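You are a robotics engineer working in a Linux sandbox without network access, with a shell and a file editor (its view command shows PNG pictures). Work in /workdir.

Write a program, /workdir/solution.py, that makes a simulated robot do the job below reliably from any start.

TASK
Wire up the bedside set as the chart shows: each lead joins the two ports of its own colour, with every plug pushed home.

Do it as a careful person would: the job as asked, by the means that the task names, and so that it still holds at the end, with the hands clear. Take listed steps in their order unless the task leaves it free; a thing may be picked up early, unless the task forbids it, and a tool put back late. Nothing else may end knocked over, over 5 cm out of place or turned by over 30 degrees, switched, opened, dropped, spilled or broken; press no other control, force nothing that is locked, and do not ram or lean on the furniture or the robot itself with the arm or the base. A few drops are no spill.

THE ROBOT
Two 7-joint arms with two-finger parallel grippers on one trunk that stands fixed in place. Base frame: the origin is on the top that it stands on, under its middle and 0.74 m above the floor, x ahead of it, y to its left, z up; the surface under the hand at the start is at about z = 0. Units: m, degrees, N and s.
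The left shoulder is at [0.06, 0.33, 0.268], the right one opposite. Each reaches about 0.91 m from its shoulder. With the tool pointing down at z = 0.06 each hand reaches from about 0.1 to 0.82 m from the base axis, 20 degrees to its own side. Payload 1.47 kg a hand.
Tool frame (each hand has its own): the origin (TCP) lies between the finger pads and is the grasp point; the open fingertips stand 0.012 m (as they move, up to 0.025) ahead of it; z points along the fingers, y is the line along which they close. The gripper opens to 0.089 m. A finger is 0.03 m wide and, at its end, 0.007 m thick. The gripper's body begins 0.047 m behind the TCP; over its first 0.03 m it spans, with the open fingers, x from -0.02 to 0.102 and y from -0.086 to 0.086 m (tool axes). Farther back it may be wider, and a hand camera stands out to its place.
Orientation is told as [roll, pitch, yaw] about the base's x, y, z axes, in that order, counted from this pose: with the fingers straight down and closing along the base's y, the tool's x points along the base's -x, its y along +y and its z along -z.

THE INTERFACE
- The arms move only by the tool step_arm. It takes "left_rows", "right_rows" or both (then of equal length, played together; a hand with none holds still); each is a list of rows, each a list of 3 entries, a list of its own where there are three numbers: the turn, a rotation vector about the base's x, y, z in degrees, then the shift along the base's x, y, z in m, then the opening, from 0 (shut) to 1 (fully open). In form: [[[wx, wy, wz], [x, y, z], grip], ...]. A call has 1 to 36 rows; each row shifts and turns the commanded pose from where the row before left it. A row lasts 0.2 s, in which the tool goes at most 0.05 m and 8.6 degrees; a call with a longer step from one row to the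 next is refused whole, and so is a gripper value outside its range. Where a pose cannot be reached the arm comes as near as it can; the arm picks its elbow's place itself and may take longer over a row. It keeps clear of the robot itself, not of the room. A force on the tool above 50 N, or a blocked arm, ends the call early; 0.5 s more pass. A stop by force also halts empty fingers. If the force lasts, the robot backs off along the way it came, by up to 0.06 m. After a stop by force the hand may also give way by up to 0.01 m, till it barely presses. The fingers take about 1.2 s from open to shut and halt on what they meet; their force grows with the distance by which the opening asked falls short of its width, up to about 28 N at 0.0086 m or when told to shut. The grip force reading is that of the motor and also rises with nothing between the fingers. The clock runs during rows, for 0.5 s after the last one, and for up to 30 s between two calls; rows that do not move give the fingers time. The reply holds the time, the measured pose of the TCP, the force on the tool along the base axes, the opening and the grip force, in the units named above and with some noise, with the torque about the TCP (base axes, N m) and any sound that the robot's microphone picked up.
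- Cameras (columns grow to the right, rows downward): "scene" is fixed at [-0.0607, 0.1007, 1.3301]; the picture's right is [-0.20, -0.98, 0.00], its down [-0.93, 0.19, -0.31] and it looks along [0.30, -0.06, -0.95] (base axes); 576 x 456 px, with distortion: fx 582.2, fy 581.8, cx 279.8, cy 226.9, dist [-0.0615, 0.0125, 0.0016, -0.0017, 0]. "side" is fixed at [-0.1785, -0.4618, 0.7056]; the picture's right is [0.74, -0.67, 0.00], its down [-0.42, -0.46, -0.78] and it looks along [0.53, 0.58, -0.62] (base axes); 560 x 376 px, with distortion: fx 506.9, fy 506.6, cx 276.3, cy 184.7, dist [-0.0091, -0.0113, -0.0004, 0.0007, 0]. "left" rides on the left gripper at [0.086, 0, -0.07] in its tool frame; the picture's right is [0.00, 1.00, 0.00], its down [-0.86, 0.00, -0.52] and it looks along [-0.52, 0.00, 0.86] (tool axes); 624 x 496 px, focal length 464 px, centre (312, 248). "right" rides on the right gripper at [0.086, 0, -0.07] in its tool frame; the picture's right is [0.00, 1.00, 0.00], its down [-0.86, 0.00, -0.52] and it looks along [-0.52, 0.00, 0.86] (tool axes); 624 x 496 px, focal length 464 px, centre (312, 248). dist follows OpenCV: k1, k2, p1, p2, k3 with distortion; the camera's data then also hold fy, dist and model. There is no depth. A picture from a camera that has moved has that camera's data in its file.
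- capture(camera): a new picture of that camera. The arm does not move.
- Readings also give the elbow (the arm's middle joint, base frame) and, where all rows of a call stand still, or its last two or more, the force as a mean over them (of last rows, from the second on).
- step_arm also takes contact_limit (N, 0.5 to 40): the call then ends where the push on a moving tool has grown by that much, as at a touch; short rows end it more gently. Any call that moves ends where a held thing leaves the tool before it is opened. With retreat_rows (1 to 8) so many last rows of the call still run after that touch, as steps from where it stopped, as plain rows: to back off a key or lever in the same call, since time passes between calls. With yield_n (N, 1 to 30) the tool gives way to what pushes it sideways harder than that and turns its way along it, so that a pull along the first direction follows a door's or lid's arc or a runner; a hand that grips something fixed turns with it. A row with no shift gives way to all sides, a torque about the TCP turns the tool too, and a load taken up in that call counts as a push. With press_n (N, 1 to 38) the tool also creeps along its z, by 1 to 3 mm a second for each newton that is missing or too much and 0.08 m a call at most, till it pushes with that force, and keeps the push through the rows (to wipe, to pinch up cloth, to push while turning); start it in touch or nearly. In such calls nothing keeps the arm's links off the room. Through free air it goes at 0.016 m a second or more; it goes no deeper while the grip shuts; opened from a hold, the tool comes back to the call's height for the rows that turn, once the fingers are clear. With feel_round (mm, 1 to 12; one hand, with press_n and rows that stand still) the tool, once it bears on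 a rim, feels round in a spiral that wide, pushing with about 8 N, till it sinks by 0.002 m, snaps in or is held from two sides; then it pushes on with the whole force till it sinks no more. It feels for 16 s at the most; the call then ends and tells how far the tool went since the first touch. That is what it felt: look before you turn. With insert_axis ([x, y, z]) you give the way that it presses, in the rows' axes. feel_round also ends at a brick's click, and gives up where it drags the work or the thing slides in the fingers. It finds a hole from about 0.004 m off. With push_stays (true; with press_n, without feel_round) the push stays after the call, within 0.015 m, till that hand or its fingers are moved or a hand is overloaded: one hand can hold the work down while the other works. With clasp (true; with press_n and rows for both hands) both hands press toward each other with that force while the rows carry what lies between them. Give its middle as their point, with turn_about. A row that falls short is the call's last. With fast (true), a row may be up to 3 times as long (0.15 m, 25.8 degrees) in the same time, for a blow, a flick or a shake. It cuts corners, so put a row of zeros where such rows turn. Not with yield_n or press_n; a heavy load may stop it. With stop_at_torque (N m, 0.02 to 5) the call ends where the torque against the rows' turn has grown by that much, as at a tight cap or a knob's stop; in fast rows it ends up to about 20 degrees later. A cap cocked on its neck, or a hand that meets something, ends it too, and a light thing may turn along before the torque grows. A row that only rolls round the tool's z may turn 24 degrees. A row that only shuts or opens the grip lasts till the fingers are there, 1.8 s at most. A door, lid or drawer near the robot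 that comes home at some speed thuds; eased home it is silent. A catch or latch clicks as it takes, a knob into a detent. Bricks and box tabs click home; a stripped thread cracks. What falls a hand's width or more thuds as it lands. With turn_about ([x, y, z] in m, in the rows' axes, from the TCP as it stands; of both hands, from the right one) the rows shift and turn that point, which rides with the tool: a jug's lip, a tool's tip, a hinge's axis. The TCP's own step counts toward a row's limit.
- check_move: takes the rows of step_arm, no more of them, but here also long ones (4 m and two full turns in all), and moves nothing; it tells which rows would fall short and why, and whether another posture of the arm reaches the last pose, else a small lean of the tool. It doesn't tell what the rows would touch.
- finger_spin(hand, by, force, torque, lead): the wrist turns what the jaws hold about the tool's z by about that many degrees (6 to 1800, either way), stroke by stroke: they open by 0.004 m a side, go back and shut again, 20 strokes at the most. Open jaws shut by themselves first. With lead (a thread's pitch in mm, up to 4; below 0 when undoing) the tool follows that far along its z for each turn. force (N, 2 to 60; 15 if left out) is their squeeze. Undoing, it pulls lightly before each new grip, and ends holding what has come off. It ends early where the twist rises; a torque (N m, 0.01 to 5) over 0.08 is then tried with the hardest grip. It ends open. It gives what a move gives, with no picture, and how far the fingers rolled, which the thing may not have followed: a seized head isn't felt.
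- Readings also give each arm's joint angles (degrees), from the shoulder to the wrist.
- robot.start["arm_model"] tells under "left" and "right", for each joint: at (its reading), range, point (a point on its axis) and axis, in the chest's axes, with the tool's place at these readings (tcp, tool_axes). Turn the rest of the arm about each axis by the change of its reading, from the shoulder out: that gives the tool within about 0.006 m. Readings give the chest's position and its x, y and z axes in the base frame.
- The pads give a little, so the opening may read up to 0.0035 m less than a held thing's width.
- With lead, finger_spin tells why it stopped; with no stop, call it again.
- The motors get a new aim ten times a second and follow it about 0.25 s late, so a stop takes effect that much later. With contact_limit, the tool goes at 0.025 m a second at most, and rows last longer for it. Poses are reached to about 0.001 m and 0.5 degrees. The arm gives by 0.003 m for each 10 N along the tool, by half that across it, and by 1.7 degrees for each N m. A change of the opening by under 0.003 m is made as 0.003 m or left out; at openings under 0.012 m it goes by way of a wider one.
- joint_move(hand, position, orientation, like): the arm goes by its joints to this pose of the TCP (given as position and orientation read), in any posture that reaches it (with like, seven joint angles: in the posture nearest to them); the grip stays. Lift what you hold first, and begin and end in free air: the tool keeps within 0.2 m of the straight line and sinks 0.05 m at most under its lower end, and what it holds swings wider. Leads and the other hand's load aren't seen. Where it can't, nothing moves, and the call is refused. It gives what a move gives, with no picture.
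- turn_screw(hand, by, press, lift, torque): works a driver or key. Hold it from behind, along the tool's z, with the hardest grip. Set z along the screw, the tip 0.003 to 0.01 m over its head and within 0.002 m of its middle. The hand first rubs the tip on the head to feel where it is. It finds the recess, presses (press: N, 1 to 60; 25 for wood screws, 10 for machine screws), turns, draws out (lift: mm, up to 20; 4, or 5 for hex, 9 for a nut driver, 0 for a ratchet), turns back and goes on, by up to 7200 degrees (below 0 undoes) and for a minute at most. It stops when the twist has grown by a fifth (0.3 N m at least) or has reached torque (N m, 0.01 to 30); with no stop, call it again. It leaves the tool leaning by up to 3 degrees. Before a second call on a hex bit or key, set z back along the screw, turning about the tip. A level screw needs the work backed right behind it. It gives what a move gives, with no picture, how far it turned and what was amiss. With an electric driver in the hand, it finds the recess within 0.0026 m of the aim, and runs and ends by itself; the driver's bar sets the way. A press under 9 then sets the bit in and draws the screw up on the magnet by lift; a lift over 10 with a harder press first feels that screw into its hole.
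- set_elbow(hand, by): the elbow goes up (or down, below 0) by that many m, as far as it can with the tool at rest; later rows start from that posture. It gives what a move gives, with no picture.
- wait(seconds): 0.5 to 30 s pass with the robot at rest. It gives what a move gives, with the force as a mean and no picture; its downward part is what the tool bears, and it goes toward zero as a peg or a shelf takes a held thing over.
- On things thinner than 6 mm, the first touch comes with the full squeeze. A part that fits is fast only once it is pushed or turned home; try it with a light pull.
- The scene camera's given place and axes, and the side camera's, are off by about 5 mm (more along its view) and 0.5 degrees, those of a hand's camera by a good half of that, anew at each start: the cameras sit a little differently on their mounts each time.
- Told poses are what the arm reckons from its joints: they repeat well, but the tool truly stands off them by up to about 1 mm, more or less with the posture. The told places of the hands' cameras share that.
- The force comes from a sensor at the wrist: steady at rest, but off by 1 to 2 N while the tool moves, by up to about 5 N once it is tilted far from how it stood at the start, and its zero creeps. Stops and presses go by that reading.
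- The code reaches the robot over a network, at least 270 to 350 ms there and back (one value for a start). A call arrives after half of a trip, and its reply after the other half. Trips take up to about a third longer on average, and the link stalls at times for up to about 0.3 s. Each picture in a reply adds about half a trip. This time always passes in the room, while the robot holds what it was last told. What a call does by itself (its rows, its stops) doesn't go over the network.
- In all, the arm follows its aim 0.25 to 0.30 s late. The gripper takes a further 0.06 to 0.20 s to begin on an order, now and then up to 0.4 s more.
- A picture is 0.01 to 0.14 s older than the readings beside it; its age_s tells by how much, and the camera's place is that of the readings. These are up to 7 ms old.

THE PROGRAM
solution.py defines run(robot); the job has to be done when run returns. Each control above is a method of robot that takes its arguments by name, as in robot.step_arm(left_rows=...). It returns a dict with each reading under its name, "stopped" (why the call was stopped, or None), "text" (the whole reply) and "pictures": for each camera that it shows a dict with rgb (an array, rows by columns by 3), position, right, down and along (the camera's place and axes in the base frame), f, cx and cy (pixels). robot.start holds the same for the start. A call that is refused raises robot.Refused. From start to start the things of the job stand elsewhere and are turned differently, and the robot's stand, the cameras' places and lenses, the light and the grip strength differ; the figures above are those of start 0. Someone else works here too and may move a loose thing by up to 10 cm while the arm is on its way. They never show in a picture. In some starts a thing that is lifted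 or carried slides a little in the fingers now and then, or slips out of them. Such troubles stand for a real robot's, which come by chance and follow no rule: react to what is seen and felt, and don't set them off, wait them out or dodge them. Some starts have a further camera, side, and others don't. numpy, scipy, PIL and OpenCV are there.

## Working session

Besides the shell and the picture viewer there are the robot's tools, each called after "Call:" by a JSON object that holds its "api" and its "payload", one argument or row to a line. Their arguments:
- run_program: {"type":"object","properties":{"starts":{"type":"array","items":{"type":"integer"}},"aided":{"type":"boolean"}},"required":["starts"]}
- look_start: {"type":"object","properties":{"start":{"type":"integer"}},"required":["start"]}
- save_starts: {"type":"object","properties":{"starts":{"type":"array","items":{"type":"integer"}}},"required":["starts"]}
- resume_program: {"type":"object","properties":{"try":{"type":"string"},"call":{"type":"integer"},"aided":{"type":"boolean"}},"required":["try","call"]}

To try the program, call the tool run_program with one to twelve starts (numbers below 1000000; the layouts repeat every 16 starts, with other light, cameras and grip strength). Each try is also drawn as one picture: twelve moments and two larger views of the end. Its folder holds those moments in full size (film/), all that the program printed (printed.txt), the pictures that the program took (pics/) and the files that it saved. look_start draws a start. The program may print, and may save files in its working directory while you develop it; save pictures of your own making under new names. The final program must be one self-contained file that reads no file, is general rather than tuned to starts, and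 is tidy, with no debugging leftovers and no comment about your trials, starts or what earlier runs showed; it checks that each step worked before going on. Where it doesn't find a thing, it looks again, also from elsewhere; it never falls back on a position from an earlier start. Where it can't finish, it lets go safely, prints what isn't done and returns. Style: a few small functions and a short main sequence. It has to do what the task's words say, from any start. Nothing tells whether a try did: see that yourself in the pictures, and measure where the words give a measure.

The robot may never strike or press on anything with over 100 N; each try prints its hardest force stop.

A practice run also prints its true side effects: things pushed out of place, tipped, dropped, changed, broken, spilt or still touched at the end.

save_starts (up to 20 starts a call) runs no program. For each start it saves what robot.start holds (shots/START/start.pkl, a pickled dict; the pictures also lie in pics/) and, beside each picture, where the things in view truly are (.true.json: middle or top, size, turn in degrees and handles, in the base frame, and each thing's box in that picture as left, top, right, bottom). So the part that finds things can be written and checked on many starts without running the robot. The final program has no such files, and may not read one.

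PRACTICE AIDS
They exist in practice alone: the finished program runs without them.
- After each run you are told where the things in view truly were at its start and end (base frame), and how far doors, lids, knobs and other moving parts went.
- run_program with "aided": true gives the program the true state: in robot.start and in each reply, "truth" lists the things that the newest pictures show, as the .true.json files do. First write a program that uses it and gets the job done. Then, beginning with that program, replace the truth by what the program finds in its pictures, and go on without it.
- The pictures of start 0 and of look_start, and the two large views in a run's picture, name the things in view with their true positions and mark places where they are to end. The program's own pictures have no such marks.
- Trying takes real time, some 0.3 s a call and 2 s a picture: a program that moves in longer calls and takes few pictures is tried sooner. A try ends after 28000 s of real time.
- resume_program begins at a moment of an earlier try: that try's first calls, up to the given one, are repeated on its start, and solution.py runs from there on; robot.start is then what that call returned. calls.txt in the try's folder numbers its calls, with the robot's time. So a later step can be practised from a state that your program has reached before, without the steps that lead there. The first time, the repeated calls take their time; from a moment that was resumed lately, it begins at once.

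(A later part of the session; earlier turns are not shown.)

View /workdir/v/scene0.png

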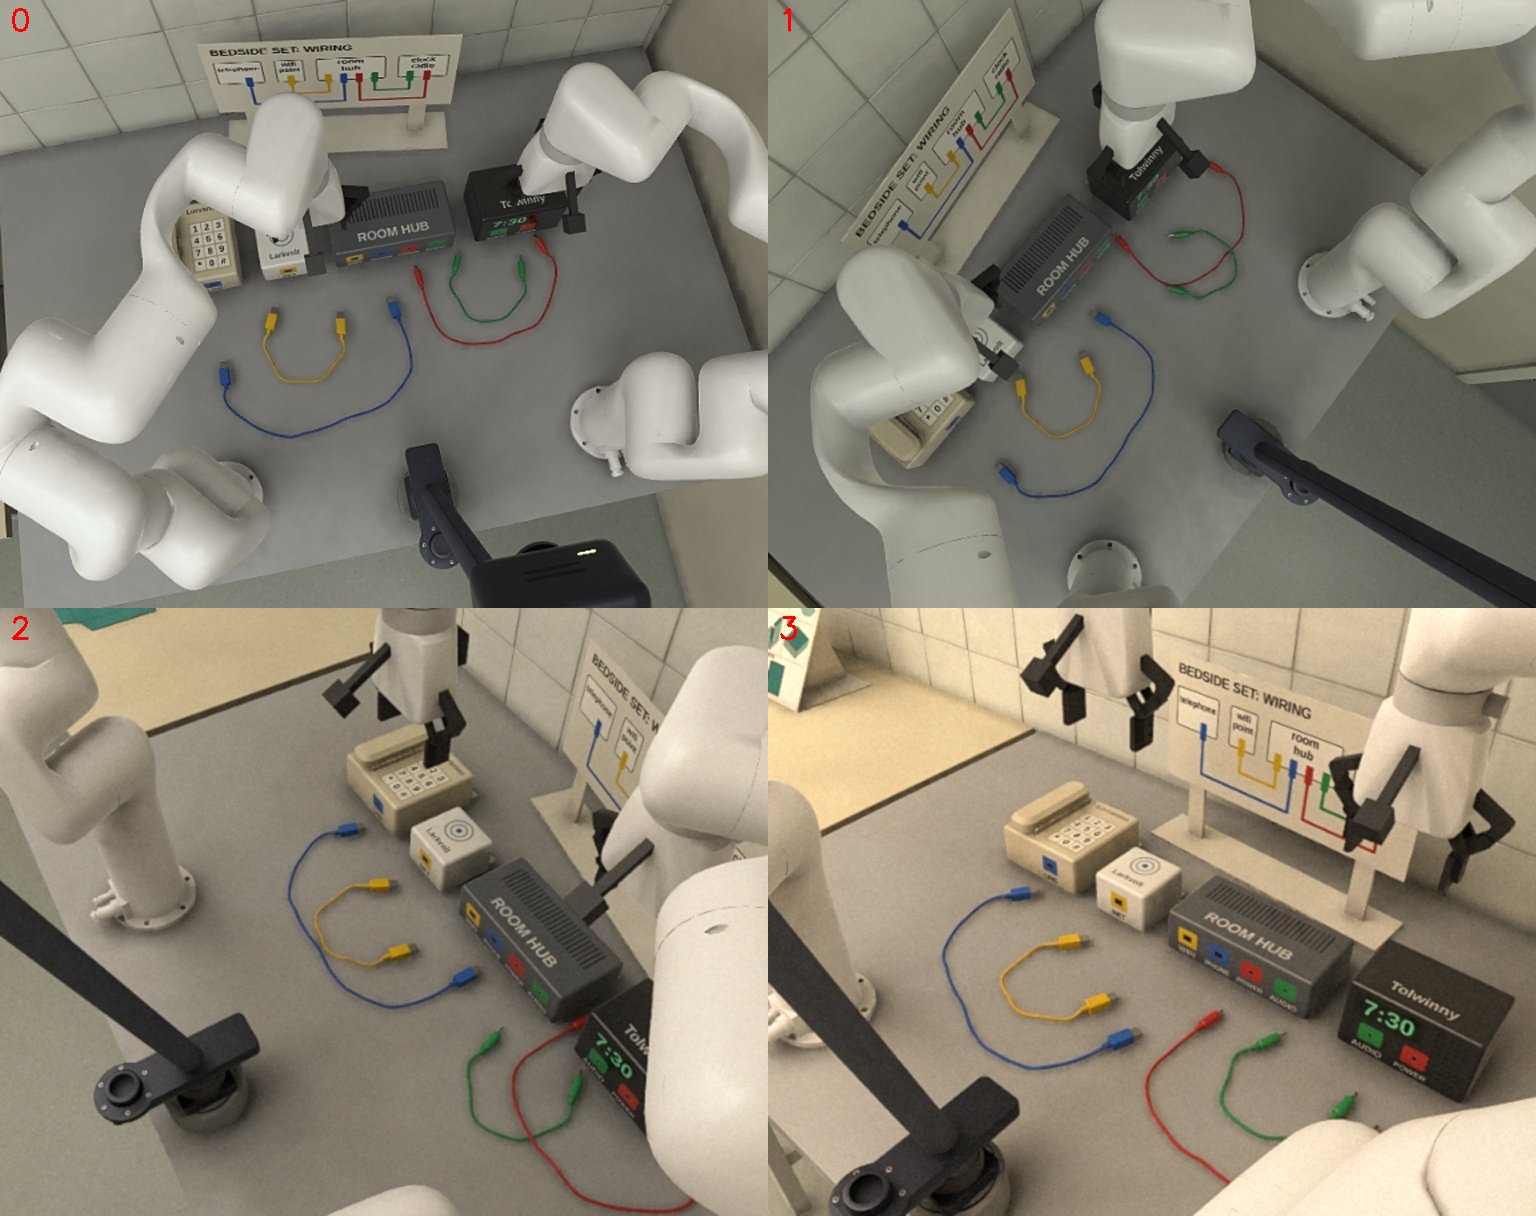

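View /workdir/v/scene1.png

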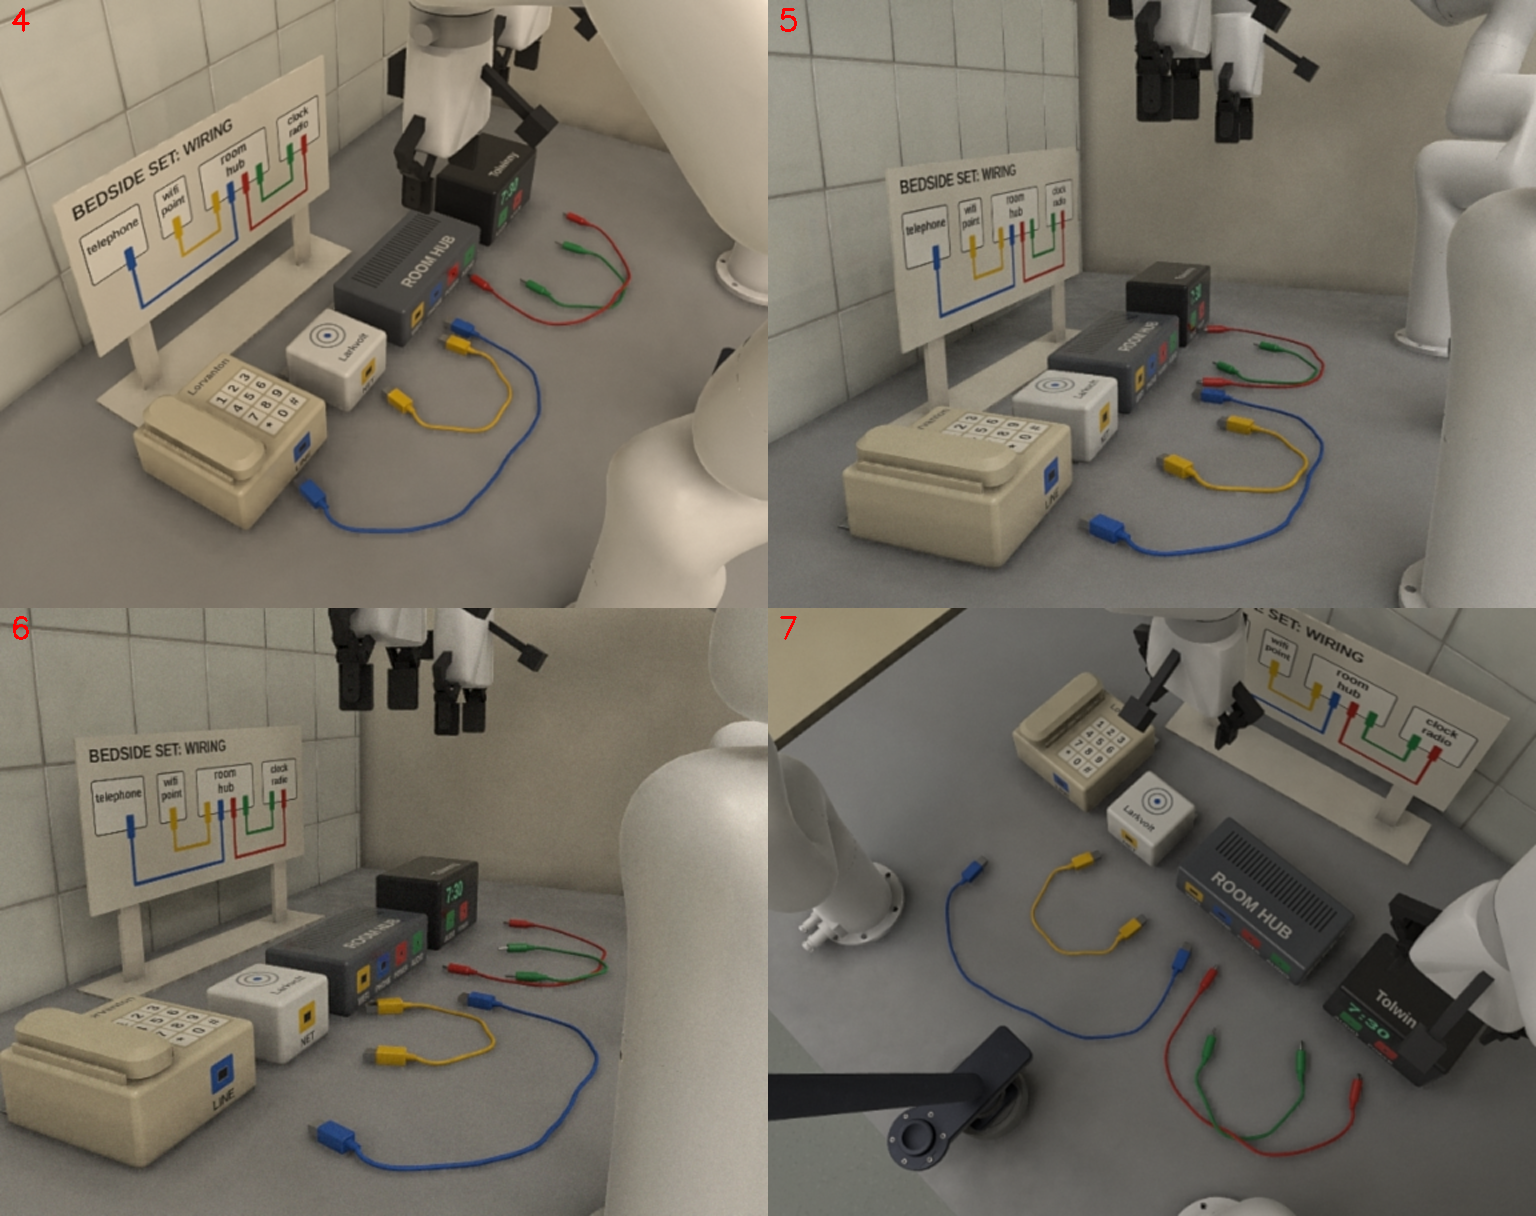

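View /workdir/v/scene2.png

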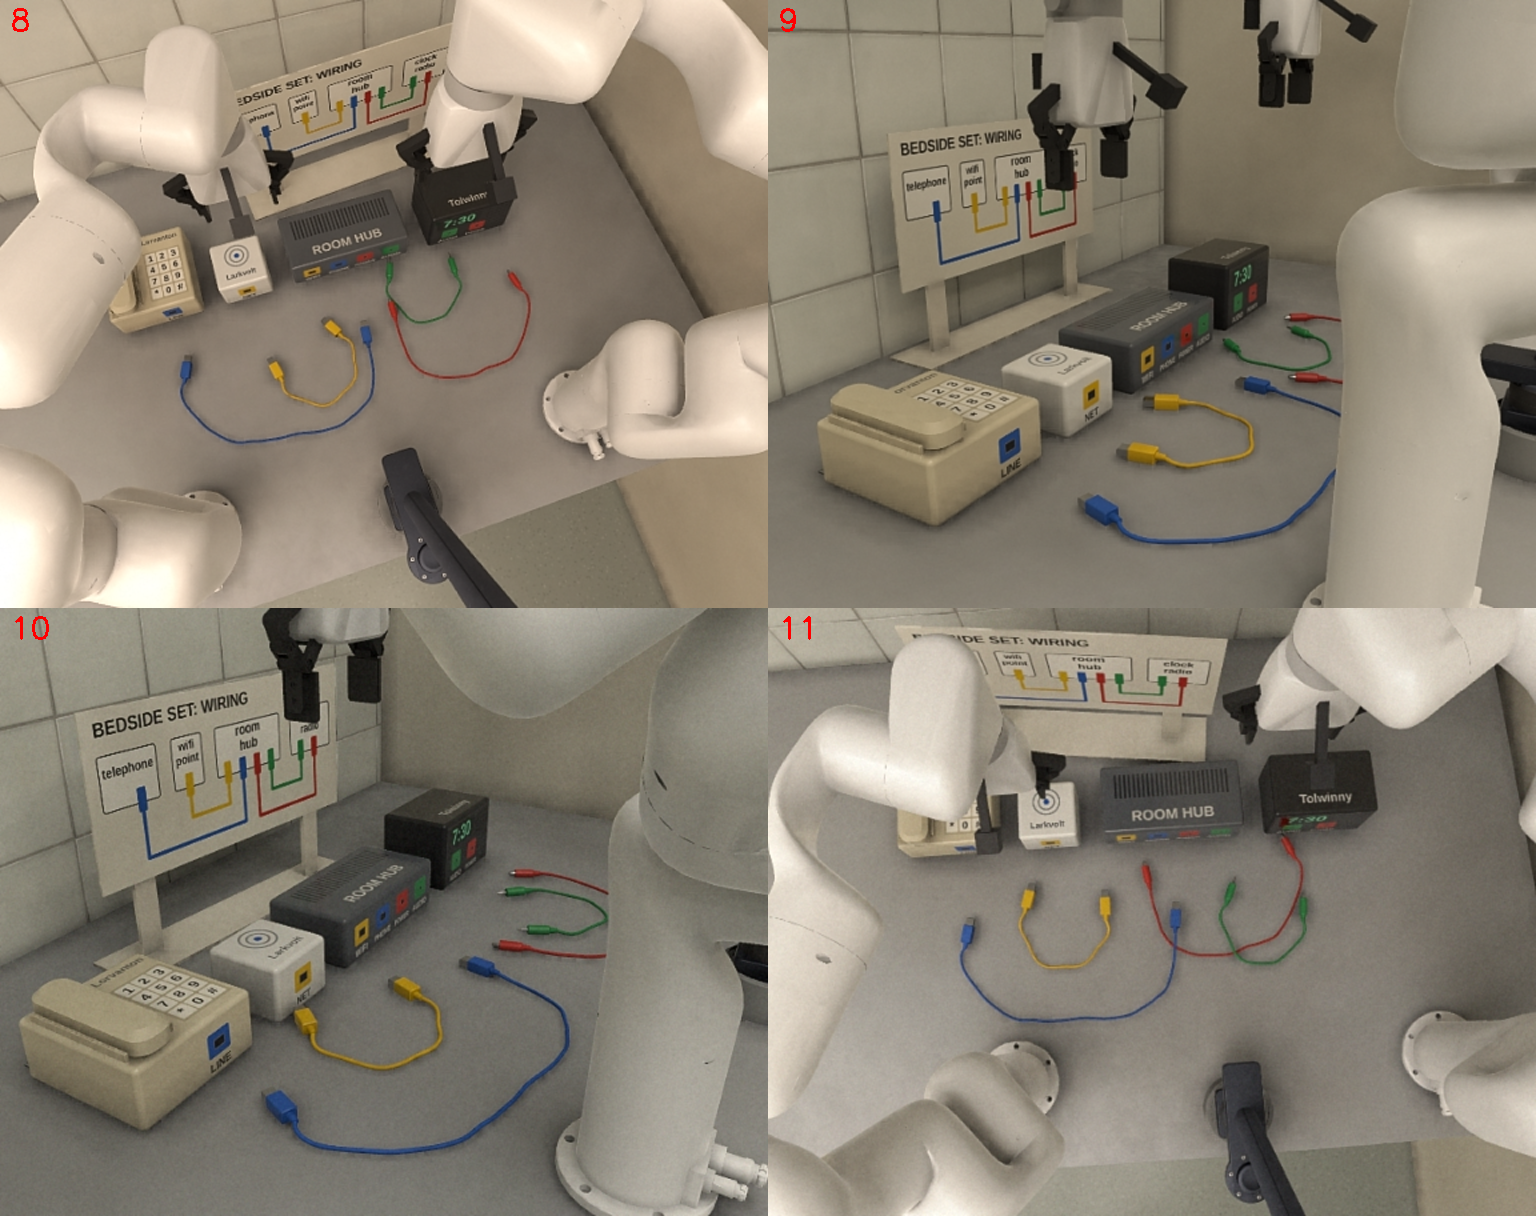

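View /workdir/v/scene3.png

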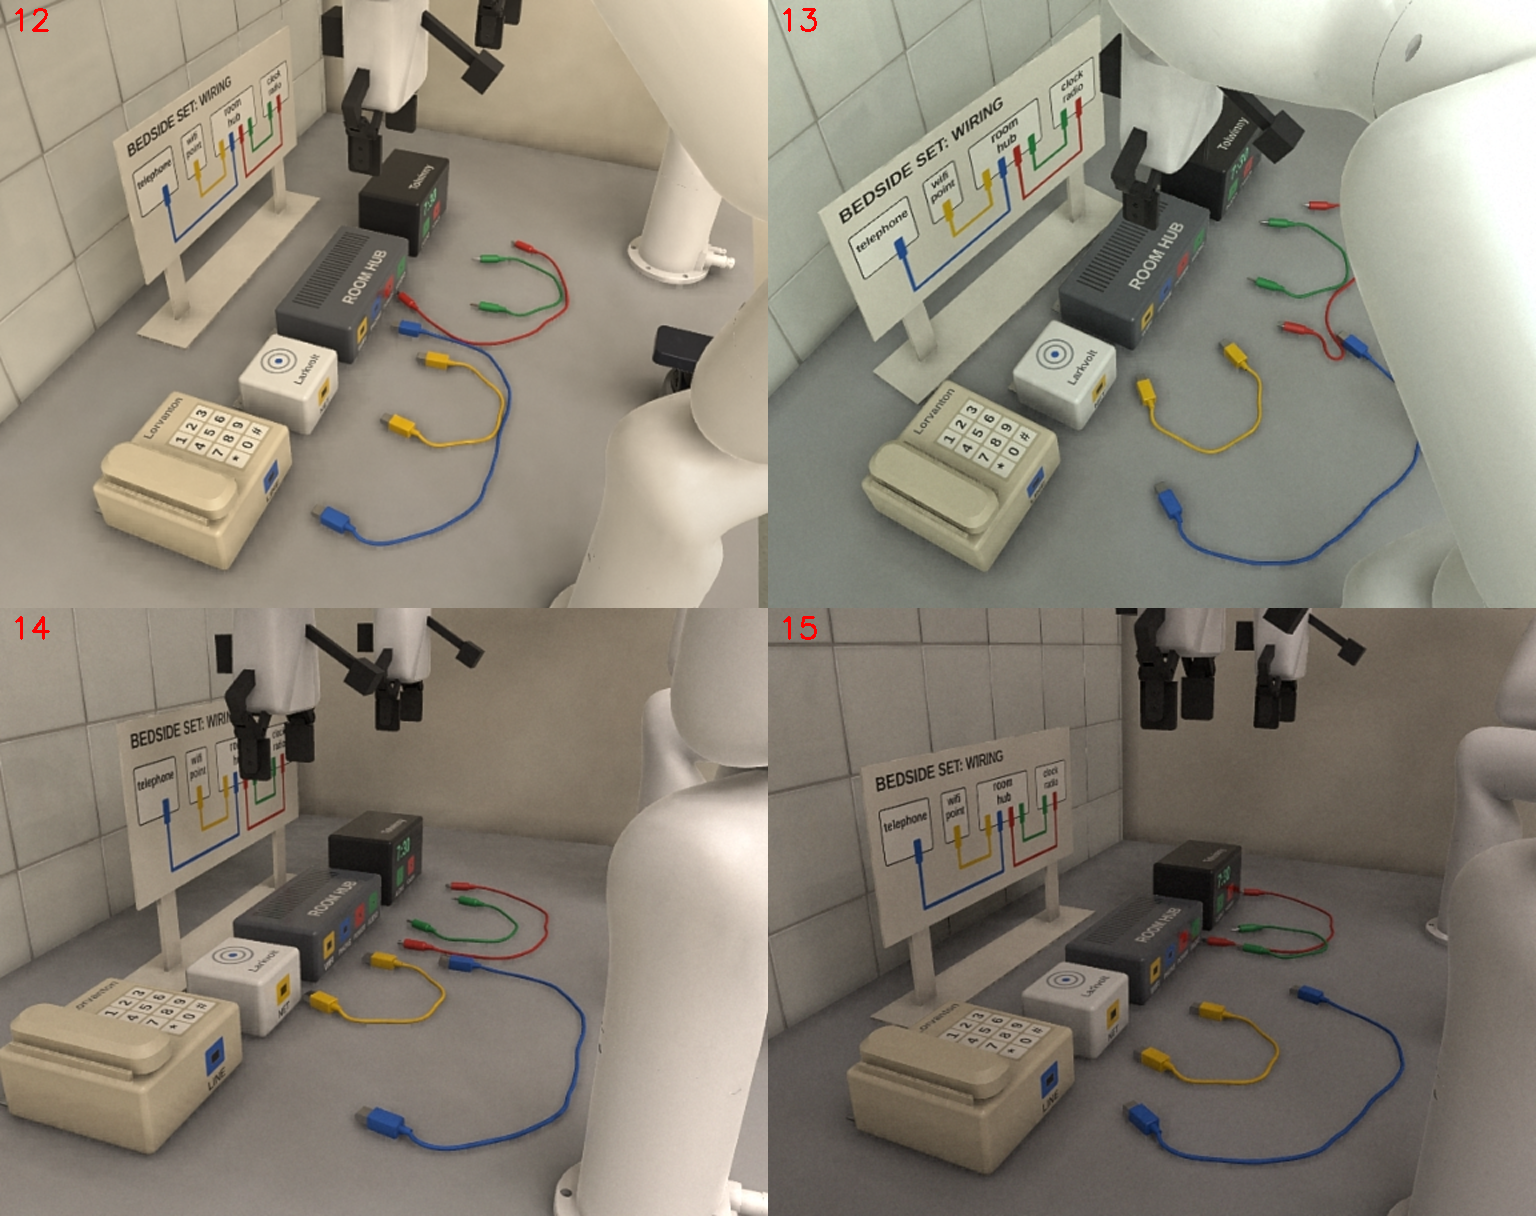

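```bash
cd /workdir; python3 -c "
import json,glob
for s in range(16):
    th={}
    for f in glob.glob(f'shots/{s}/pics/*.true.json'):
        for t in json.load(open(f))['things']:
            th[(t['name'],tuple(t['centre']))]=t
    print('--',s)
    for k in sorted(th):
        t=th[k]
        if 'lead' in t['name']: continue
        print('  ',t['name'],t['centre'],t.get('yaw'),t.get('tilt'),t.get('foot_top_z'), {a:b for a,b in t.items() if a not in ('name','centre','yaw','tilt','foot_top_z','box','size')})
"
```

```text
-- 0
   blue plug [0.268, 0.302, 0.007] -93.0 90 [0.0, 0.014] {}
   blue plug [0.33, -0.012, 0.007] -79.0 90 [0.0, 0.014] {}
   cordless handset [0.503, 0.362, 0.078] -90.0 0 [0.066, 0.09] {}
   green plug [0.363, -0.257, 0.006] -99.0 90 [0.0, 0.013] {}
   green plug [0.397, -0.143, 0.006] -115.0 90 [0.0, 0.013] {}
   red plug [0.381, -0.069, 0.006] -86.0 90 [0.0, 0.012] {}
   red plug [0.399, -0.304, 0.006] -72.0 90 [0.0, 0.013] {}
   wiring chart [0.699, 0.023, 0.15] -99.0 0 [0.0, 0.3] {}
   yellow plug [0.318, 0.086, 0.007] -97.0 90 [0.0, 0.014] {}
   yellow plug [0.351, 0.206, 0.007] -113.0 90 [0.0, 0.014] {}
-- 1
   blue plug [0.302, 0.307, 0.007] -96.0 90 [0.0, 0.014] {}
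   blue plug [0.348, -0.01, 0.007] -82.0 90 [0.0, 0.014] {}
   cordless handset [0.503, 0.362, 0.078] -90.0 0 [0.066, 0.09] {}
   green plug [0.279, -0.138, 0.006] -66.0 90 [0.0, 0.013] {}
   green plug [0.338, -0.226, 0.006] -44.0 90 [0.0, 0.013] {}
   red plug [0.373, -0.377, 0.006] -86.0 90 [0.0, 0.013] {}
   red plug [0.413, -0.145, 0.006] -101.0 90 [0.0, 0.012] {}
   wiring chart [0.679, -0.052, 0.15] -81.0 0 [0.0, 0.3] {}
   yellow plug [0.317, 0.071, 0.007] -114.0 90 [0.0, 0.014] {}
   yellow plug [0.382, 0.176, 0.007] -130.0 90 [0.0, 0.014] {}
-- 2
   blue plug [0.372, -0.026, 0.007] -90.0 90 [0.0, 0.014] {}
   blue plug [0.374, 0.294, 0.007] -104.0 90 [0.0, 0.014] {}
   cordless handset [0.503, 0.362, 0.078] -90.0 0 [0.066, 0.09] {}
   green plug [0.346, -0.122, 0.006] -73.0 90 [0.0, 0.013] {}
   green plug [0.397, -0.23, 0.006] -57.0 90 [0.0, 0.013] {}
   red plug [0.452, -0.399, 0.006] -79.0 90 [0.0, 0.013] {}
   red plug [0.463, -0.163, 0.006] -93.0 90 [0.0, 0.013] {}
   wiring chart [0.664, -0.01, 0.15] -102.0 0 [0.0, 0.3] {}
   yellow plug [0.318, 0.055, 0.007] -101.0 90 [0.0, 0.014] {}
   yellow plug [0.357, 0.172, 0.007] -117.0 90 [0.0, 0.014] {}
-- 3
   blue plug [0.259, 0.009, 0.007] -112.0 90 [0.0, 0.014] {}
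   blue plug [0.378, 0.307, 0.007] -126.0 90 [0.0, 0.014] {}
   cordless handset [0.503, 0.362, 0.078] -90.0 0 [0.066, 0.09] {}
   green plug [0.342, -0.243, 0.006] -96.0 90 [0.0, 0.013] {}
   green plug [0.371, -0.128, 0.006] -112.0 90 [0.0, 0.013] {}
   red plug [0.319, -0.286, 0.006] -84.0 90 [0.0, 0.013] {}
   red plug [0.352, -0.053, 0.006] -98.0 90 [0.0, 0.012] {}
   wiring chart [0.657, 0.056, 0.15] -94.0 0 [0.0, 0.3] {}
   yellow plug [0.286, 0.07, 0.007] -112.0 90 [0.0, 0.014] {}
   yellow plug [0.347, 0.177, 0.007] -128.0 90 [0.0, 0.014] {}
-- 4
   blue plug [0.381, 0.003, 0.007] -93.0 90 [0.0, 0.014] {}
   blue plug [0.398, 0.322, 0.007] -107.0 90 [0.0, 0.014] {}
   cordless handset [0.503, 0.362, 0.078] -90.0 0 [0.066, 0.09] {}
   green plug [0.322, -0.248, 0.006] -88.0 90 [0.0, 0.013] {}
   green plug [0.332, -0.13, 0.006] -103.0 90 [0.0, 0.013] {}
   red plug [0.342, -0.324, 0.006] -100.0 90 [0.0, 0.013] {}
   red plug [0.402, -0.097, 0.006] -108.0 90 [0.0, 0.013] {}
   wiring chart [0.649, 0.142, 0.15] -93.0 0 [0.0, 0.3] {}
   yellow plug [0.371, 0.035, 0.007] -89.0 90 [0.0, 0.014] {}
   yellow plug [0.386, 0.158, 0.007] -105.0 90 [0.0, 0.014] {}
-- 5
   blue plug [0.346, -0.002, 0.007] -94.0 90 [0.0, 0.014] {}
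   blue plug [0.367, 0.318, 0.007] -108.0 90 [0.0, 0.014] {}
   cordless handset [0.503, 0.362, 0.078] -90.0 0 [0.066, 0.09] {}
   green plug [0.309, -0.218, 0.006] -109.0 90 [0.0, 0.013] {}
   green plug [0.352, -0.11, 0.006] -125.0 90 [0.0, 0.013] {}
   red plug [0.355, -0.05, 0.006] -76.0 90 [0.0, 0.012] {}
   red plug [0.404, -0.28, 0.006] -69.0 90 [0.0, 0.013] {}
   wiring chart [0.632, -0.003, 0.15] -94.0 0 [0.0, 0.3] {}
   yellow plug [0.297, 0.073, 0.007] -101.0 90 [0.0, 0.014] {}
   yellow plug [0.338, 0.189, 0.007] -117.0 90 [0.0, 0.014] {}
-- 6
   blue plug [0.313, -0.024, 0.007] -91.0 90 [0.0, 0.014] {}
   blue plug [0.32, 0.295, 0.007] -105.0 90 [0.0, 0.014] {}
   cordless handset [0.503, 0.362, 0.078] -90.0 0 [0.066, 0.09] {}
   green plug [0.289, -0.126, 0.007] -78.0 87 [-0.001, 0.014] {}
   green plug [0.333, -0.232, 0.006] -59.0 90 [0.0, 0.013] {}
   red plug [0.364, -0.35, 0.006] -83.0 90 [0.0, 0.013] {}
   red plug [0.372, -0.115, 0.006] -94.0 90 [0.0, 0.012] {}
   wiring chart [0.707, -0.057, 0.15] -93.0 0 [0.0, 0.3] {}
   yellow plug [0.344, 0.148, 0.007] -72.0 90 [0.0, 0.014] {}
   yellow plug [0.399, 0.037, 0.007] -56.0 90 [0.0, 0.014] {}
-- 7
   blue plug [0.201, 0.248, 0.007] -86.0 90 [0.0, 0.014] {}
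   blue plug [0.302, -0.056, 0.007] -72.0 90 [0.0, 0.014] {}
   cordless handset [0.453, 0.312, 0.078] -90.0 0 [0.066, 0.09] {}
   green plug [0.24, -0.16, 0.007] -67.0 87 [-0.001, 0.014] {}
   green plug [0.305, -0.259, 0.006] -53.0 90 [0.0, 0.013] {}
   red plug [0.307, -0.1, 0.006] -81.0 90 [0.0, 0.013] {}
   red plug [0.321, -0.335, 0.006] -65.0 90 [-0.001, 0.013] {}
   wiring chart [0.641, 0.014, 0.15] -82.0 0 [0.0, 0.3] {}
   yellow plug [0.289, 0.024, 0.007] -96.0 90 [0.0, 0.014] {}
   yellow plug [0.319, 0.144, 0.007] -112.0 90 [0.0, 0.014] {}
-- 8
   blue plug [0.296, -0.02, 0.007] -96.0 90 [0.0, 0.014] {}
   blue plug [0.328, 0.298, 0.007] -110.0 90 [0.0, 0.014] {}
   cordless handset [0.503, 0.362, 0.078] -90.0 0 [0.066, 0.09] {}
   green plug [0.377, -0.216, 0.006] -95.0 90 [0.0, 0.013] {}
   green plug [0.403, -0.1, 0.006] -111.0 90 [0.0, 0.013] {}
   red plug [0.313, -0.316, 0.006] -79.0 90 [0.0, 0.013] {}
   red plug [0.325, -0.08, 0.006] -93.0 90 [0.0, 0.012] {}
   wiring chart [0.644, -0.091, 0.15] -84.0 0 [0.0, 0.3] {}
   yellow plug [0.28, 0.149, 0.007] -77.0 90 [0.0, 0.014] {}
   yellow plug [0.324, 0.033, 0.007] -61.0 90 [0.0, 0.014] {}
-- 9
   blue plug [0.31, -0.016, 0.007] -92.0 90 [0.0, 0.014] {}
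   blue plug [0.32, 0.303, 0.007] -106.0 90 [0.0, 0.014] {}
   cordless handset [0.503, 0.362, 0.078] -90.0 0 [0.066, 0.09] {}
   green plug [0.331, -0.227, 0.006] -114.0 90 [0.0, 0.013] {}
   green plug [0.394, -0.127, 0.006] -130.0 90 [0.0, 0.013] {}
   red plug [0.264, -0.071, 0.006] -68.0 90 [0.0, 0.012] {}
   red plug [0.355, -0.289, 0.006] -54.0 90 [0.0, 0.013] {}
   wiring chart [0.727, -0.068, 0.15] -91.0 0 [0.0, 0.3] {}
   yellow plug [0.341, 0.198, 0.007] -80.0 90 [0.0, 0.014] {}
   yellow plug [0.38, 0.081, 0.007] -64.0 90 [0.0, 0.014] {}
-- 10
   blue plug [0.295, 0.097, 0.007] -99.0 90 [0.0, 0.014] {}
   blue plug [0.347, 0.412, 0.007] -113.0 90 [0.0, 0.014] {}
   cordless handset [0.503, 0.462, 0.078] -90.0 0 [0.066, 0.09] {}
   green plug [0.269, -0.028, 0.006] -63.0 90 [0.0, 0.013] {}
   green plug [0.337, -0.126, 0.006] -47.0 90 [0.0, 0.013] {}
   red plug [0.282, 0.03, 0.006] -74.0 90 [0.0, 0.012] {}
   red plug [0.348, -0.196, 0.006] -60.0 90 [0.0, 0.013] {}
   wiring chart [0.634, 0.109, 0.15] -95.0 0 [0.0, 0.3] {}
   yellow plug [0.345, 0.183, 0.007] -111.0 90 [0.0, 0.014] {}
   yellow plug [0.404, 0.291, 0.007] -127.0 90 [0.0, 0.014] {}
-- 11
   blue plug [0.296, 0.401, 0.007] -103.0 90 [0.0, 0.014] {}
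   blue plug [0.299, 0.07, 0.008] -96.0 87 [-0.001, 0.016] {}
   cordless handset [0.503, 0.462, 0.078] -90.0 0 [0.066, 0.09] {}
   green plug [0.306, -0.136, 0.006] -97.0 90 [0.0, 0.013] {}
   green plug [0.337, -0.022, 0.006] -113.0 90 [0.0, 0.013] {}
   red plug [0.373, 0.111, 0.006] -82.0 90 [0.0, 0.012] {}
   red plug [0.406, -0.122, 0.006] -68.0 90 [0.0, 0.013] {}
   wiring chart [0.624, 0.204, 0.15] -97.0 0 [0.0, 0.3] {}
   yellow plug [0.327, 0.181, 0.007] -91.0 90 [0.0, 0.014] {}
   yellow plug [0.346, 0.303, 0.007] -107.0 90 [0.0, 0.014] {}
-- 12
   blue plug [0.353, 0.301, 0.007] -99.0 90 [0.0, 0.014] {}
   blue plug [0.383, -0.018, 0.007] -86.0 90 [0.0, 0.014] {}
   cordless handset [0.503, 0.362, 0.078] -90.0 0 [0.066, 0.09] {}
   green plug [0.294, -0.105, 0.006] -84.0 90 [0.0, 0.013] {}
   green plug [0.323, -0.22, 0.006] -68.0 90 [0.0, 0.013] {}
   red plug [0.278, -0.274, 0.006] -109.0 90 [0.0, 0.013] {}
   red plug [0.406, -0.075, 0.006] -122.0 90 [0.0, 0.012] {}
   wiring chart [0.686, -0.082, 0.15] -90.0 0 [0.0, 0.3] {}
   yellow plug [0.329, 0.029, 0.007] -84.0 90 [0.0, 0.014] {}
   yellow plug [0.333, 0.152, 0.007] -100.0 90 [0.0, 0.014] {}
-- 13
   blue plug [0.185, -0.064, 0.007] -110.0 90 [0.0, 0.014] {}
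   blue plug [0.297, 0.236, 0.007] -124.0 90 [0.0, 0.014] {}
   cordless handset [0.503, 0.362, 0.078] -90.0 0 [0.066, 0.09] {}
   green plug [0.325, -0.106, 0.006] -84.0 90 [0.0, 0.013] {}
   green plug [0.354, -0.221, 0.006] -68.0 90 [0.0, 0.013] {}
   red plug [0.263, -0.055, 0.006] -78.0 90 [0.0, 0.012] {}
   red plug [0.313, -0.285, 0.006] -64.0 90 [0.0, 0.013] {}
   wiring chart [0.63, 0.052, 0.15] -98.0 0 [0.0, 0.3] {}
   yellow plug [0.314, 0.021, 0.007] -118.0 90 [0.0, 0.014] {}
   yellow plug [0.387, 0.121, 0.007] -134.0 90 [0.0, 0.014] {}
-- 14
   blue plug [0.269, 0.294, 0.007] -101.0 90 [0.0, 0.014] {}
   blue plug [0.285, -0.026, 0.007] -87.0 90 [0.0, 0.014] {}
   cordless handset [0.503, 0.362, 0.078] -90.0 0 [0.066, 0.09] {}
   green plug [0.327, -0.236, 0.006] -100.0 90 [0.0, 0.013] {}
   green plug [0.365, -0.123, 0.006] -117.0 90 [0.0, 0.013] {}
   red plug [0.352, -0.295, 0.006] -76.0 90 [0.0, 0.013] {}
   red plug [0.352, -0.059, 0.006] -90.0 90 [0.0, 0.012] {}
   wiring chart [0.606, -0.05, 0.15] -89.0 0 [0.0, 0.3] {}
   yellow plug [0.375, 0.0, 0.007] -94.0 90 [0.0, 0.014] {}
   yellow plug [0.401, 0.121, 0.007] -110.0 90 [0.0, 0.014] {}
-- 15
   blue plug [0.247, -0.028, 0.007] -107.0 90 [0.0, 0.014] {}
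   blue plug [0.341, 0.278, 0.007] -121.0 90 [0.0, 0.014] {}
   cordless handset [0.503, 0.362, 0.078] -90.0 0 [0.066, 0.09] {}
   green plug [0.351, -0.139, 0.006] -93.0 90 [0.0, 0.013] {}
   green plug [0.38, -0.21, 0.006] -52.0 90 [0.0, 0.013] {}
   red plug [0.404, -0.142, 0.006] -82.0 90 [0.0, 0.012] {}
   red plug [0.417, -0.378, 0.006] -74.0 90 [0.0, 0.013] {}
   wiring chart [0.671, 0.023, 0.15] -91.0 0 [0.0, 0.3] {}
   yellow plug [0.347, 0.061, 0.007] -92.0 90 [0.0, 0.014] {}
   yellow plug [0.369, 0.182, 0.007] -108.0 90 [0.0, 0.014] {}
```

```bash
cd /workdir; cat > solution.py <<'EOF'
import numpy as np, pickle, time
from scipy.spatial.transform import Rotation as Rot
R0=np.diag([-1.,1,-1])
def rot(rpy): return Rot.from_euler('xyz',rpy,degrees=True).as_matrix()@R0
class Arm:
    def __init__(s,robot,name):
        s.r=robot; s.n=name; s.last=robot.start; s.g=1.0
    @property
    def p(s): return np.array(s.last[s.n+'_position'])
    @property
    def R(s): return rot(s.last[s.n+'_orientation'])
    def rows(s,p,R,g):
        d=np.array(p)-s.p; w=Rot.from_matrix(R@s.R.T).as_rotvec(degrees=True)
        n=int(max(1,np.ceil(np.linalg.norm(d)/0.04),np.ceil(np.linalg.norm(w)/8)))
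        return [[list(w/n),list(d/n),g]]*n
    def go(s,p,R=None,g=None,**k):
        if g is not None: s.g=g
        if R is None: R=s.R
        s.last=s.r.step_arm(**{s.n+'_rows':s.rows(p,R,s.g)},**k)
        print(s.n,'->',np.round(p,4),'got',s.p,s.last[s.n+'_orientation'],s.last['stopped'],list(s.last.get('pictures',{})),s.last['t'],s.last[s.n+'_joint angles'])
        return s.last
def run(robot):
    L=Arm(robot,'left'); R=Arm(robot,'right')
    r=R.go([0.35,-0.25,0.2],rot([0,0,0]))
    print(r['text']); print(r.keys())
    for p in ([0.35,-0.25,0.12],[0.42,-0.27,0.05],[0.42,-0.10,0.05]):
        R.go(p,rot([0,0,0])); r=robot.capture(camera='right')
    print(r['text']); print(r.keys())
    R.go([0.38,-0.10,0.06],rot([0,-20,0])); robot.capture(camera='right')
    R.go([0.41,-0.27,0.06],rot([0,-20,0])); robot.capture(camera='right');robot.capture(camera='side')
    R.go([0.35,-0.35,0.25],rot([0,0,0]))
    for p in ([0.35,0.15,0.2],[0.38,0.08,0.05],[0.40,0.2,0.05]):
        L.go(p,rot([0,0,0])); r=robot.capture(camera='left')
    L.go([0.39,0.28,0.06],rot([0,-20,0])); robot.capture(camera='left')
    L.go([0.39,0.17,0.06],rot([0,-20,0])); robot.capture(camera='left')
    L.go([0.39,0.0,0.06],rot([0,-20,0])); robot.capture(camera='left')
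    L.go([0.39,0.2,0.25],rot([0,0,0]))
    for A,ys in ((L,(0.4,0.3,0.15,0.0,-0.06)),(R,(0.1,-0.05,-0.2,-0.4))):
        for y in ys:
            for x in (0.2,0.3,0.42):
                for rpy in ([0,-15,0],):
                    d=np.array([x,y,0.015])-A.p; w=Rot.from_matrix(rot(rpy)@A.R.T).as_rotvec(degrees=True)
                    c=robot.check_move(**{A.n+'_rows':[[list(w),list(d),1.0]]})
                    print(A.n,x,y,rpy,c['text'])
EOF
```

```text
(no output)
```

Call:
{"api": "run_program", "payload": {
  "starts": [0],
  "aided": true
}}

```text
start 0: the program ran to its end; ended at 40 s after 53 calls; force stops 2, the hardest at 50 N; side effects: none; picture: runs/002_start0/film.png
truly, at the start (base frame, m): blue lead middle [0.189, 0.124, 0.002]; blue plug middle [0.268, 0.302, 0.007], turned -93.0 degrees; blue plug middle [0.33, -0.012, 0.007], turned -79.0 degrees; yellow lead middle [0.264, 0.165, 0.003]; yellow plug middle [0.351, 0.206, 0.007], turned -113.0 degrees; yellow plug middle [0.318, 0.086, 0.007], turned -97.0 degrees; green lead middle [0.309, -0.179, 0.003]; green plug middle [0.397, -0.143, 0.006], turned -115.0 degrees; green plug middle [0.363, -0.257, 0.006], turned -99.0 degrees; red lead middle [0.286, -0.194, 0.002]; red plug middle [0.381, -0.069, 0.006], turned -86.0 degrees; red plug middle [0.399, -0.304, 0.006], turned -72.0 degrees; cordless handset middle [0.503, 0.362, 0.078], turned -90.0 degrees; wiring chart middle [0.699, 0.023, 0.15], turned -99.0 degrees
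truly, at the end (base frame, m): blue lead middle [0.189, 0.124, 0.002]; blue plug middle [0.268, 0.302, 0.007], turned -93.0 degrees; blue plug middle [0.33, -0.012, 0.007], turned -79.0 degrees; yellow lead middle [0.264, 0.165, 0.003]; yellow plug middle [0.351, 0.206, 0.007], turned -113.0 degrees; yellow plug middle [0.318, 0.086, 0.007], turned -97.0 degrees; green lead middle [0.309, -0.179, 0.003]; green plug middle [0.397, -0.143, 0.006], turned -115.0 degrees; green plug middle [0.363, -0.257, 0.006], turned -99.0 degrees; red lead middle [0.286, -0.194, 0.002]; red plug middle [0.381, -0.069, 0.006], turned -86.0 degrees; red plug middle [0.399, -0.304, 0.006], turned -72.0 degrees; cordless handset middle [0.503, 0.362, 0.078], turned -90.0 degrees; wiring chart middle [0.699, 0.023, 0.15], turned -99.0 degrees
168.5, -52.4, 2.0, -130.5]
left -> [0.39 0.17 0.06] got [0.3905 0.1709 0.0598] [0.0, -20.0, -0.2] None [] 25.8 [19.1, -4.6, 2.1, 160.4, -52.0, 8.8, -108.4]
left -> [0.39 0.   0.06] got [ 3.901e-01 -2.000e-04  5.990e-02] [0.1, -19.8, 0.1] None [] 28.3 [31.8, 11.8, 15.0, 137.4, -46.6, 24.1, -92.0]
left -> [0.39 0.2  0.25] got [0.3897 0.1998 0.2498] [-0.5, -0.1, -0.3] None [] 31.1 [23.5, -23.5, -1.9, 136.3, -0.3, 66.8, -158.5]
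left 0.2 0.4 [0, -15, 0] left hand would fall short: row 1 (row 1: joint 2, 4 at its end (1 is at the shoulder); short by 0.115 m and 5.0 degrees; no clear posture reaches the last pose from here; it does with the tool turned by [-14.0, 0.0, -4.0] degrees about the base axes)
left 0.3 0.4 [0, -15, 0] every row is in reach
left 0.42 0.4 [0, -15, 0] every row is in reach
left 0.2 0.3 [0, -15, 0] left hand would fall short: row 1 (row 1: joint 2, 4 at its end (1 is at the shoulder); short by 0.092 m and 4.0 degrees; no clear posture reaches the last pose from here)
left 0.3 0.3 [0, -15, 0] every row is in reach
left 0.42 0.3 [0, -15, 0] every row is in reach
left 0.2 0.15 [0, -15, 0] every row is in reach
left 0.3 0.15 [0, -15, 0] every row is in reach
left 0.42 0.15 [0, -15, 0] every row is in reach
left 0.2 0.0 [0, -15, 0] every row is in reach
left 0.3 0.0 [0, -15, 0] every row is in reach
left 0.42 0.0 [0, -15, 0] every row is in reach
left 0.2 -0.06 [0, -15, 0] every row is in reach
left 0.3 -0.06 [0, -15, 0] every row is in reach
left 0.42 -0.06 [0, -15, 0] every row is in reach
right 0.2 0.1 [0, -15, 0] every row is in reach
right 0.3 0.1 [0, -15, 0] every row is in reach
right 0.42 0.1 [0, -15, 0] every row is in reach
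right 0.2 -0.05 [0, -15, 0] every row is in reach
right 0.3 -0.05 [0, -15, 0] every row is in reach
right 0.42 -0.05 [0, -15, 0] every row is in reach
right 0.2 -0.2 [0, -15, 0] right hand would fall short: row 1 (row 1: joint 2, 4 at its end (1 is at the shoulder); short by 0.086 m and 4.0 degrees; another posture of the arm reaches the last pose)
right 0.3 -0.2 [0, -15, 0] every row is in reach
right 0.42 -0.2 [0, -15, 0] every row is in reach
right 0.2 -0.4 [0, -15, 0] right hand would fall short: row 1 (row 1: joint 2, 4 at its end (1 is at the shoulder); short by 0.093 m and 4.0 degrees; no clear posture reaches the last pose from here; it does with the tool turned by [10.0, 11.0, 3.0] degrees about the base axes)
right 0.3 -0.4 [0, -15, 0] every row is in reach
right 0.42 -0.4 [0, -15, 0] every row is in reach
```

```bash
cd /workdir; ls runs runs/002_start0 runs/002_start0/pics; head -c 6000 runs/002_start0/printed.txt; cat runs/002_start0/calls.txt | head -30
```

```text
runs:
002_start0

runs/002_start0:
calls.txt
film
film.png
pics
printed.txt
solution.py

runs/002_start0/pics:
000_left.json
000_left.png
000_right.json
000_right.png
000_scene.json
000_scene.png
000_side.json
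000_side.png
003_right.json
003_right.png
006_right.json
006_right.png
008_right.json
008_right.png
010_right.json
010_right.png
013_right.json
013_right.png
014_side.json
014_side.png
017_left.json
017_left.png
020_left.json
020_left.png
022_left.json
022_left.png
025_left.json
025_left.png
027_left.json
027_left.png
030_left.json
030_left.png
right -> [ 0.35 -0.25  0.2 ] got [ 0.3495 -0.2498  0.2008] [0.2, -0.1, 0.1] None [] 1.4 [68.5, -47.7, -45.5, 149.1, -33.7, 71.8, -134.3]
t: 1.4
left_position: [0.3765, 0.1094, 0.3433]
left_orientation: [0.0, -0.1, 0.1]
left_ft_force: [0.0, 0.0, -0.1]
left_wrist_torque: [-0.01, 0.0, 0.01]
left_grip_width: 0.0888
left_grasp_force: 0.1
left_joint angles: [50.1, -18.5, -12.6, 116.3, -4.0, 81.8, -141.3]
left_elbow: [0.04, 0.372, 0.5621]
right_position: [0.3495, -0.2498, 0.2008]
right_orientation: [0.2, -0.1, 0.1]
right_ft_force: [0.1, -0.2, 0.0]
right_wrist_torque: [0.02, 0.02, 0.0]
right_grip_width: 0.0888
right_grasp_force: 0.0
right_joint angles: [68.5, -47.7, -45.5, 149.1, -33.7, 71.8, -134.3]
right_elbow: [0.0241, -0.5219, 0.4918]
right joints allow a turn about the tool's z of: [360.0, -80.0]
chest position: [-0.0001, -0.0, 0.2679]
chest axes: [[1.0, 0.0, 0.0], [0.0, 1.0, 0.0], [0.0, 0.0, 1.0]]
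dict_keys(['stopped', 'text', 't', 'left_position', 'left_orientation', 'left_ft_force', 'left_wrist_torque', 'left_grip_width', 'left_grasp_force', 'left_joint angles', 'left_elbow', 'right_position', 'right_orientation', 'right_ft_force', 'right_wrist_torque', 'right_grip_width', 'right_grasp_force', 'right_joint angles', 'right_elbow', "right joints allow a turn about the tool's z of", 'chest position', 'chest axes', 'truth', 'pictures'])
right -> [ 0.35 -0.25  0.12] got [ 0.3508 -0.2506  0.1196] [-0.2, 0.0, 0.0] None [] 2.9 [70.8, -40.2, -57.0, 156.6, -41.1, 56.0, -132.9]
right -> [ 0.42 -0.27  0.05] got [ 0.4111 -0.2676  0.0555] [-0.1, 1.1, -0.2] stopped in row 3 (right hand): the force on the tool passed its limit at 50 N (the readings are from after the stop); the commanded pose is now the measured one [] 5.0 [96.5, -22.6, -90.5, 148.9, -38.1, 38.5, -141.8]
right -> [ 0.42 -0.1   0.05] got [ 0.4114 -0.2301  0.0538] [-0.2, 1.0, -0.1] stopped in row 3 (right hand): the force on the tool passed its limit at 50 N (the readings are from after the stop); the commanded pose is now the measured one [] 6.9 [106.8, -21.2, -94.6, 147.5, -36.4, 37.6, -137.5]
taken
dict_keys(['stopped', 'text', 'taken', 'truth', 'pictures'])
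right -> [ 0.38 -0.1   0.06] got [ 0.3792 -0.0996  0.0591] [-0.3, -19.7, 0.0] None [] 9.1 [107.6, 0.4, -72.7, 153.7, -48.3, 14.8, -99.3]
right -> [ 0.41 -0.27  0.06] got [ 0.4094 -0.2712  0.0603] [0.4, -19.8, 0.1] None [] 11.6 [76.7, -23.0, -79.5, 159.9, -80.7, 20.3, -109.8]
right -> [ 0.35 -0.35  0.25] got [ 0.3509 -0.3498  0.2511] [-0.1, -0.7, 0.2] None [] 14.7 [57.0, -57.0, -43.7, 143.3, -35.9, 85.2, -147.7]
left -> [0.35 0.15 0.2 ] got [0.3505 0.15   0.2003] [0.0, 0.0, 0.0] None [] 16.3 [47.4, -24.1, -14.5, 144.4, -6.8, 59.1, -142.3]
left -> [0.38 0.08 0.05] got [0.3799 0.0799 0.049 ] [0.1, 0.1, 0.1] None [] 18.8 [50.9, 7.6, -12.6, 142.0, 3.2, 30.7, -144.2]
left -> [0.4  0.2  0.05] got [0.3995 0.2003 0.0508] [-0.1, -0.1, 0.0] None [] 21.0 [40.4, 0.5, -19.5, 150.9, 0.5, 28.6, -159.5]
left -> [0.39 0.28 0.06] got [0.3896 0.2795 0.0603] [0.0, -20.2, 0.0] None [] 23.0 [11.9, -10.2, -14.2, 168.5, -52.4, 2.0, -130.5]
left -> [0.39 0.17 0.06] got [0.3905 0.1709 0.0598] [0.0, -20.0, -0.2] None [] 25.8 [19.1, -4.6, 2.1, 160.4, -52.0, 8.8, -108.4]
left -> [0.39 0.   0.06] got [ 3.901e-01 -2.000e-04  5.990e-02] [0.1, -19.8, 0.1] None [] 28.3 [31.8, 11.8, 15.0, 137.4, -46.6, 24.1, -92.0]
left -> [0.39 0.2  0.25] got [0.3897 0.1998 0.2498] [-0.5, -0.1, -0.3] None [] 31.1 [23.5, -23.5, -1.9, 136.3, -0.3, 66.8, -158.5]
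left 0.2 0.4 [0, -15, 0] left hand would fall short: row 1 (row 1: joint 2, 4 at its end (1 is at the shoulder); short by 0.115 m and 5.0 degrees; no clear posture reaches the last pose from here; it does with the tool turned by [-14.0, 0.0, -4.0] degrees about the base axes)
left 0.3 0.4 [0, -15, 0] every row is in reach
left 0.42 0.4 [0, -15, 0] every row is in reach
left 0.2 0.3 [0, -15, 0] left hand would fall short: row 1 (row 1: joint 2, 4 at its end (1 is at the shoulder); short by 0.092 m and 4.0 degrees; no clear posture reaches the last pose from here)
left 0.3 0.3 [0, -15, 0] every row is in reach
left 0.42 0.3 [0, -15, 0] every row is in reach
left 0.2 0.15 [0, -15, 0] every row is in reach
left 0.3 0.15 [0, -15, 0] every row is in reach
left 0.42 0.15 [0, -15, 0] every row is in reach
left 0.2 0.0 [0, -15, 0] every row is in reach
left 0.3 0.0 [0, -15, 0] every row is in reach
left 0.42 0.0 [0, -15, 0] every row is in reach
left 0.2 -0.06 [0, -15, 0] every row is in reach
left 0.3 -0.06 [0, -15, 0] every row is in reach
left 0.42 -0.06 [0, -15, 0] every row is in reach
right 0.2 0.1 [0, -15, 0] every row is in reach
right 0.3 0.1 [0, -15, 0] every row is in reach
right 0.42 0.1 [0, -15, 0] every row is in reach
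right 0.2 -0.05 [0, -15, 0] every row is in reach
right 0.3 -0.05 [0, -15, 0] every row is in reach
right 0.42 -0.05 [0, -15, 0] every row is in reach
right 0.2 -0.2 [0, -15, 0] right hand would fall short: row 1 (row 1: joint 2, 4 at its end (1 is at the shoulder); short by 0.086 m and 4.0 degrees; another posture of the arm reaches the last pose)
right 0.3 -0.2 [0, -15, 0] every row is in reach
right 0.42 -0.2 [0, -15, 0] every row is in reach
right 0.2 -0.4 [0, -15, 0] right hand would fall short: row 1 (row 1: joint 2, 4 at its end (1 is at the shoulder); short by 0.093 m and 4.0 degrees; no clear posture reaches the last pose from here; it does with the tool turned by [10.0, 11.0, 3.0] degrees about the base axes)
right 0.3 -0.4 [0, -15, 0] every row is in reach
right 0.42 -0.4 [0, -15, 0] every row is in reach
1 1.4 s step_arm
2 2.9 s step_arm
3 3.2 s capture
4 5.0 s step_arm
5 5.4 s capture
6 6.9 s step_arm
7 7.2 s capture
8 9.1 s step_arm
9 9.5 s capture
10 11.6 s step_arm
11 11.9 s capture
12 12.4 s capture
13 14.7 s step_arm
14 16.3 s step_arm
15 16.7 s capture
16 18.8 s step_arm
17 19.1 s capture
18 21.0 s step_arm
19 21.3 s capture
20 23.0 s step_arm
21 23.3 s capture
22 25.8 s step_arm
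23 26.1 s capture
24 28.3 s step_arm
25 28.6 s capture
26 31.1 s step_arm
27 31.4 s check_move
28 31.8 s check_move
29 32.1 s check_move
30 32.5 s check_move
```

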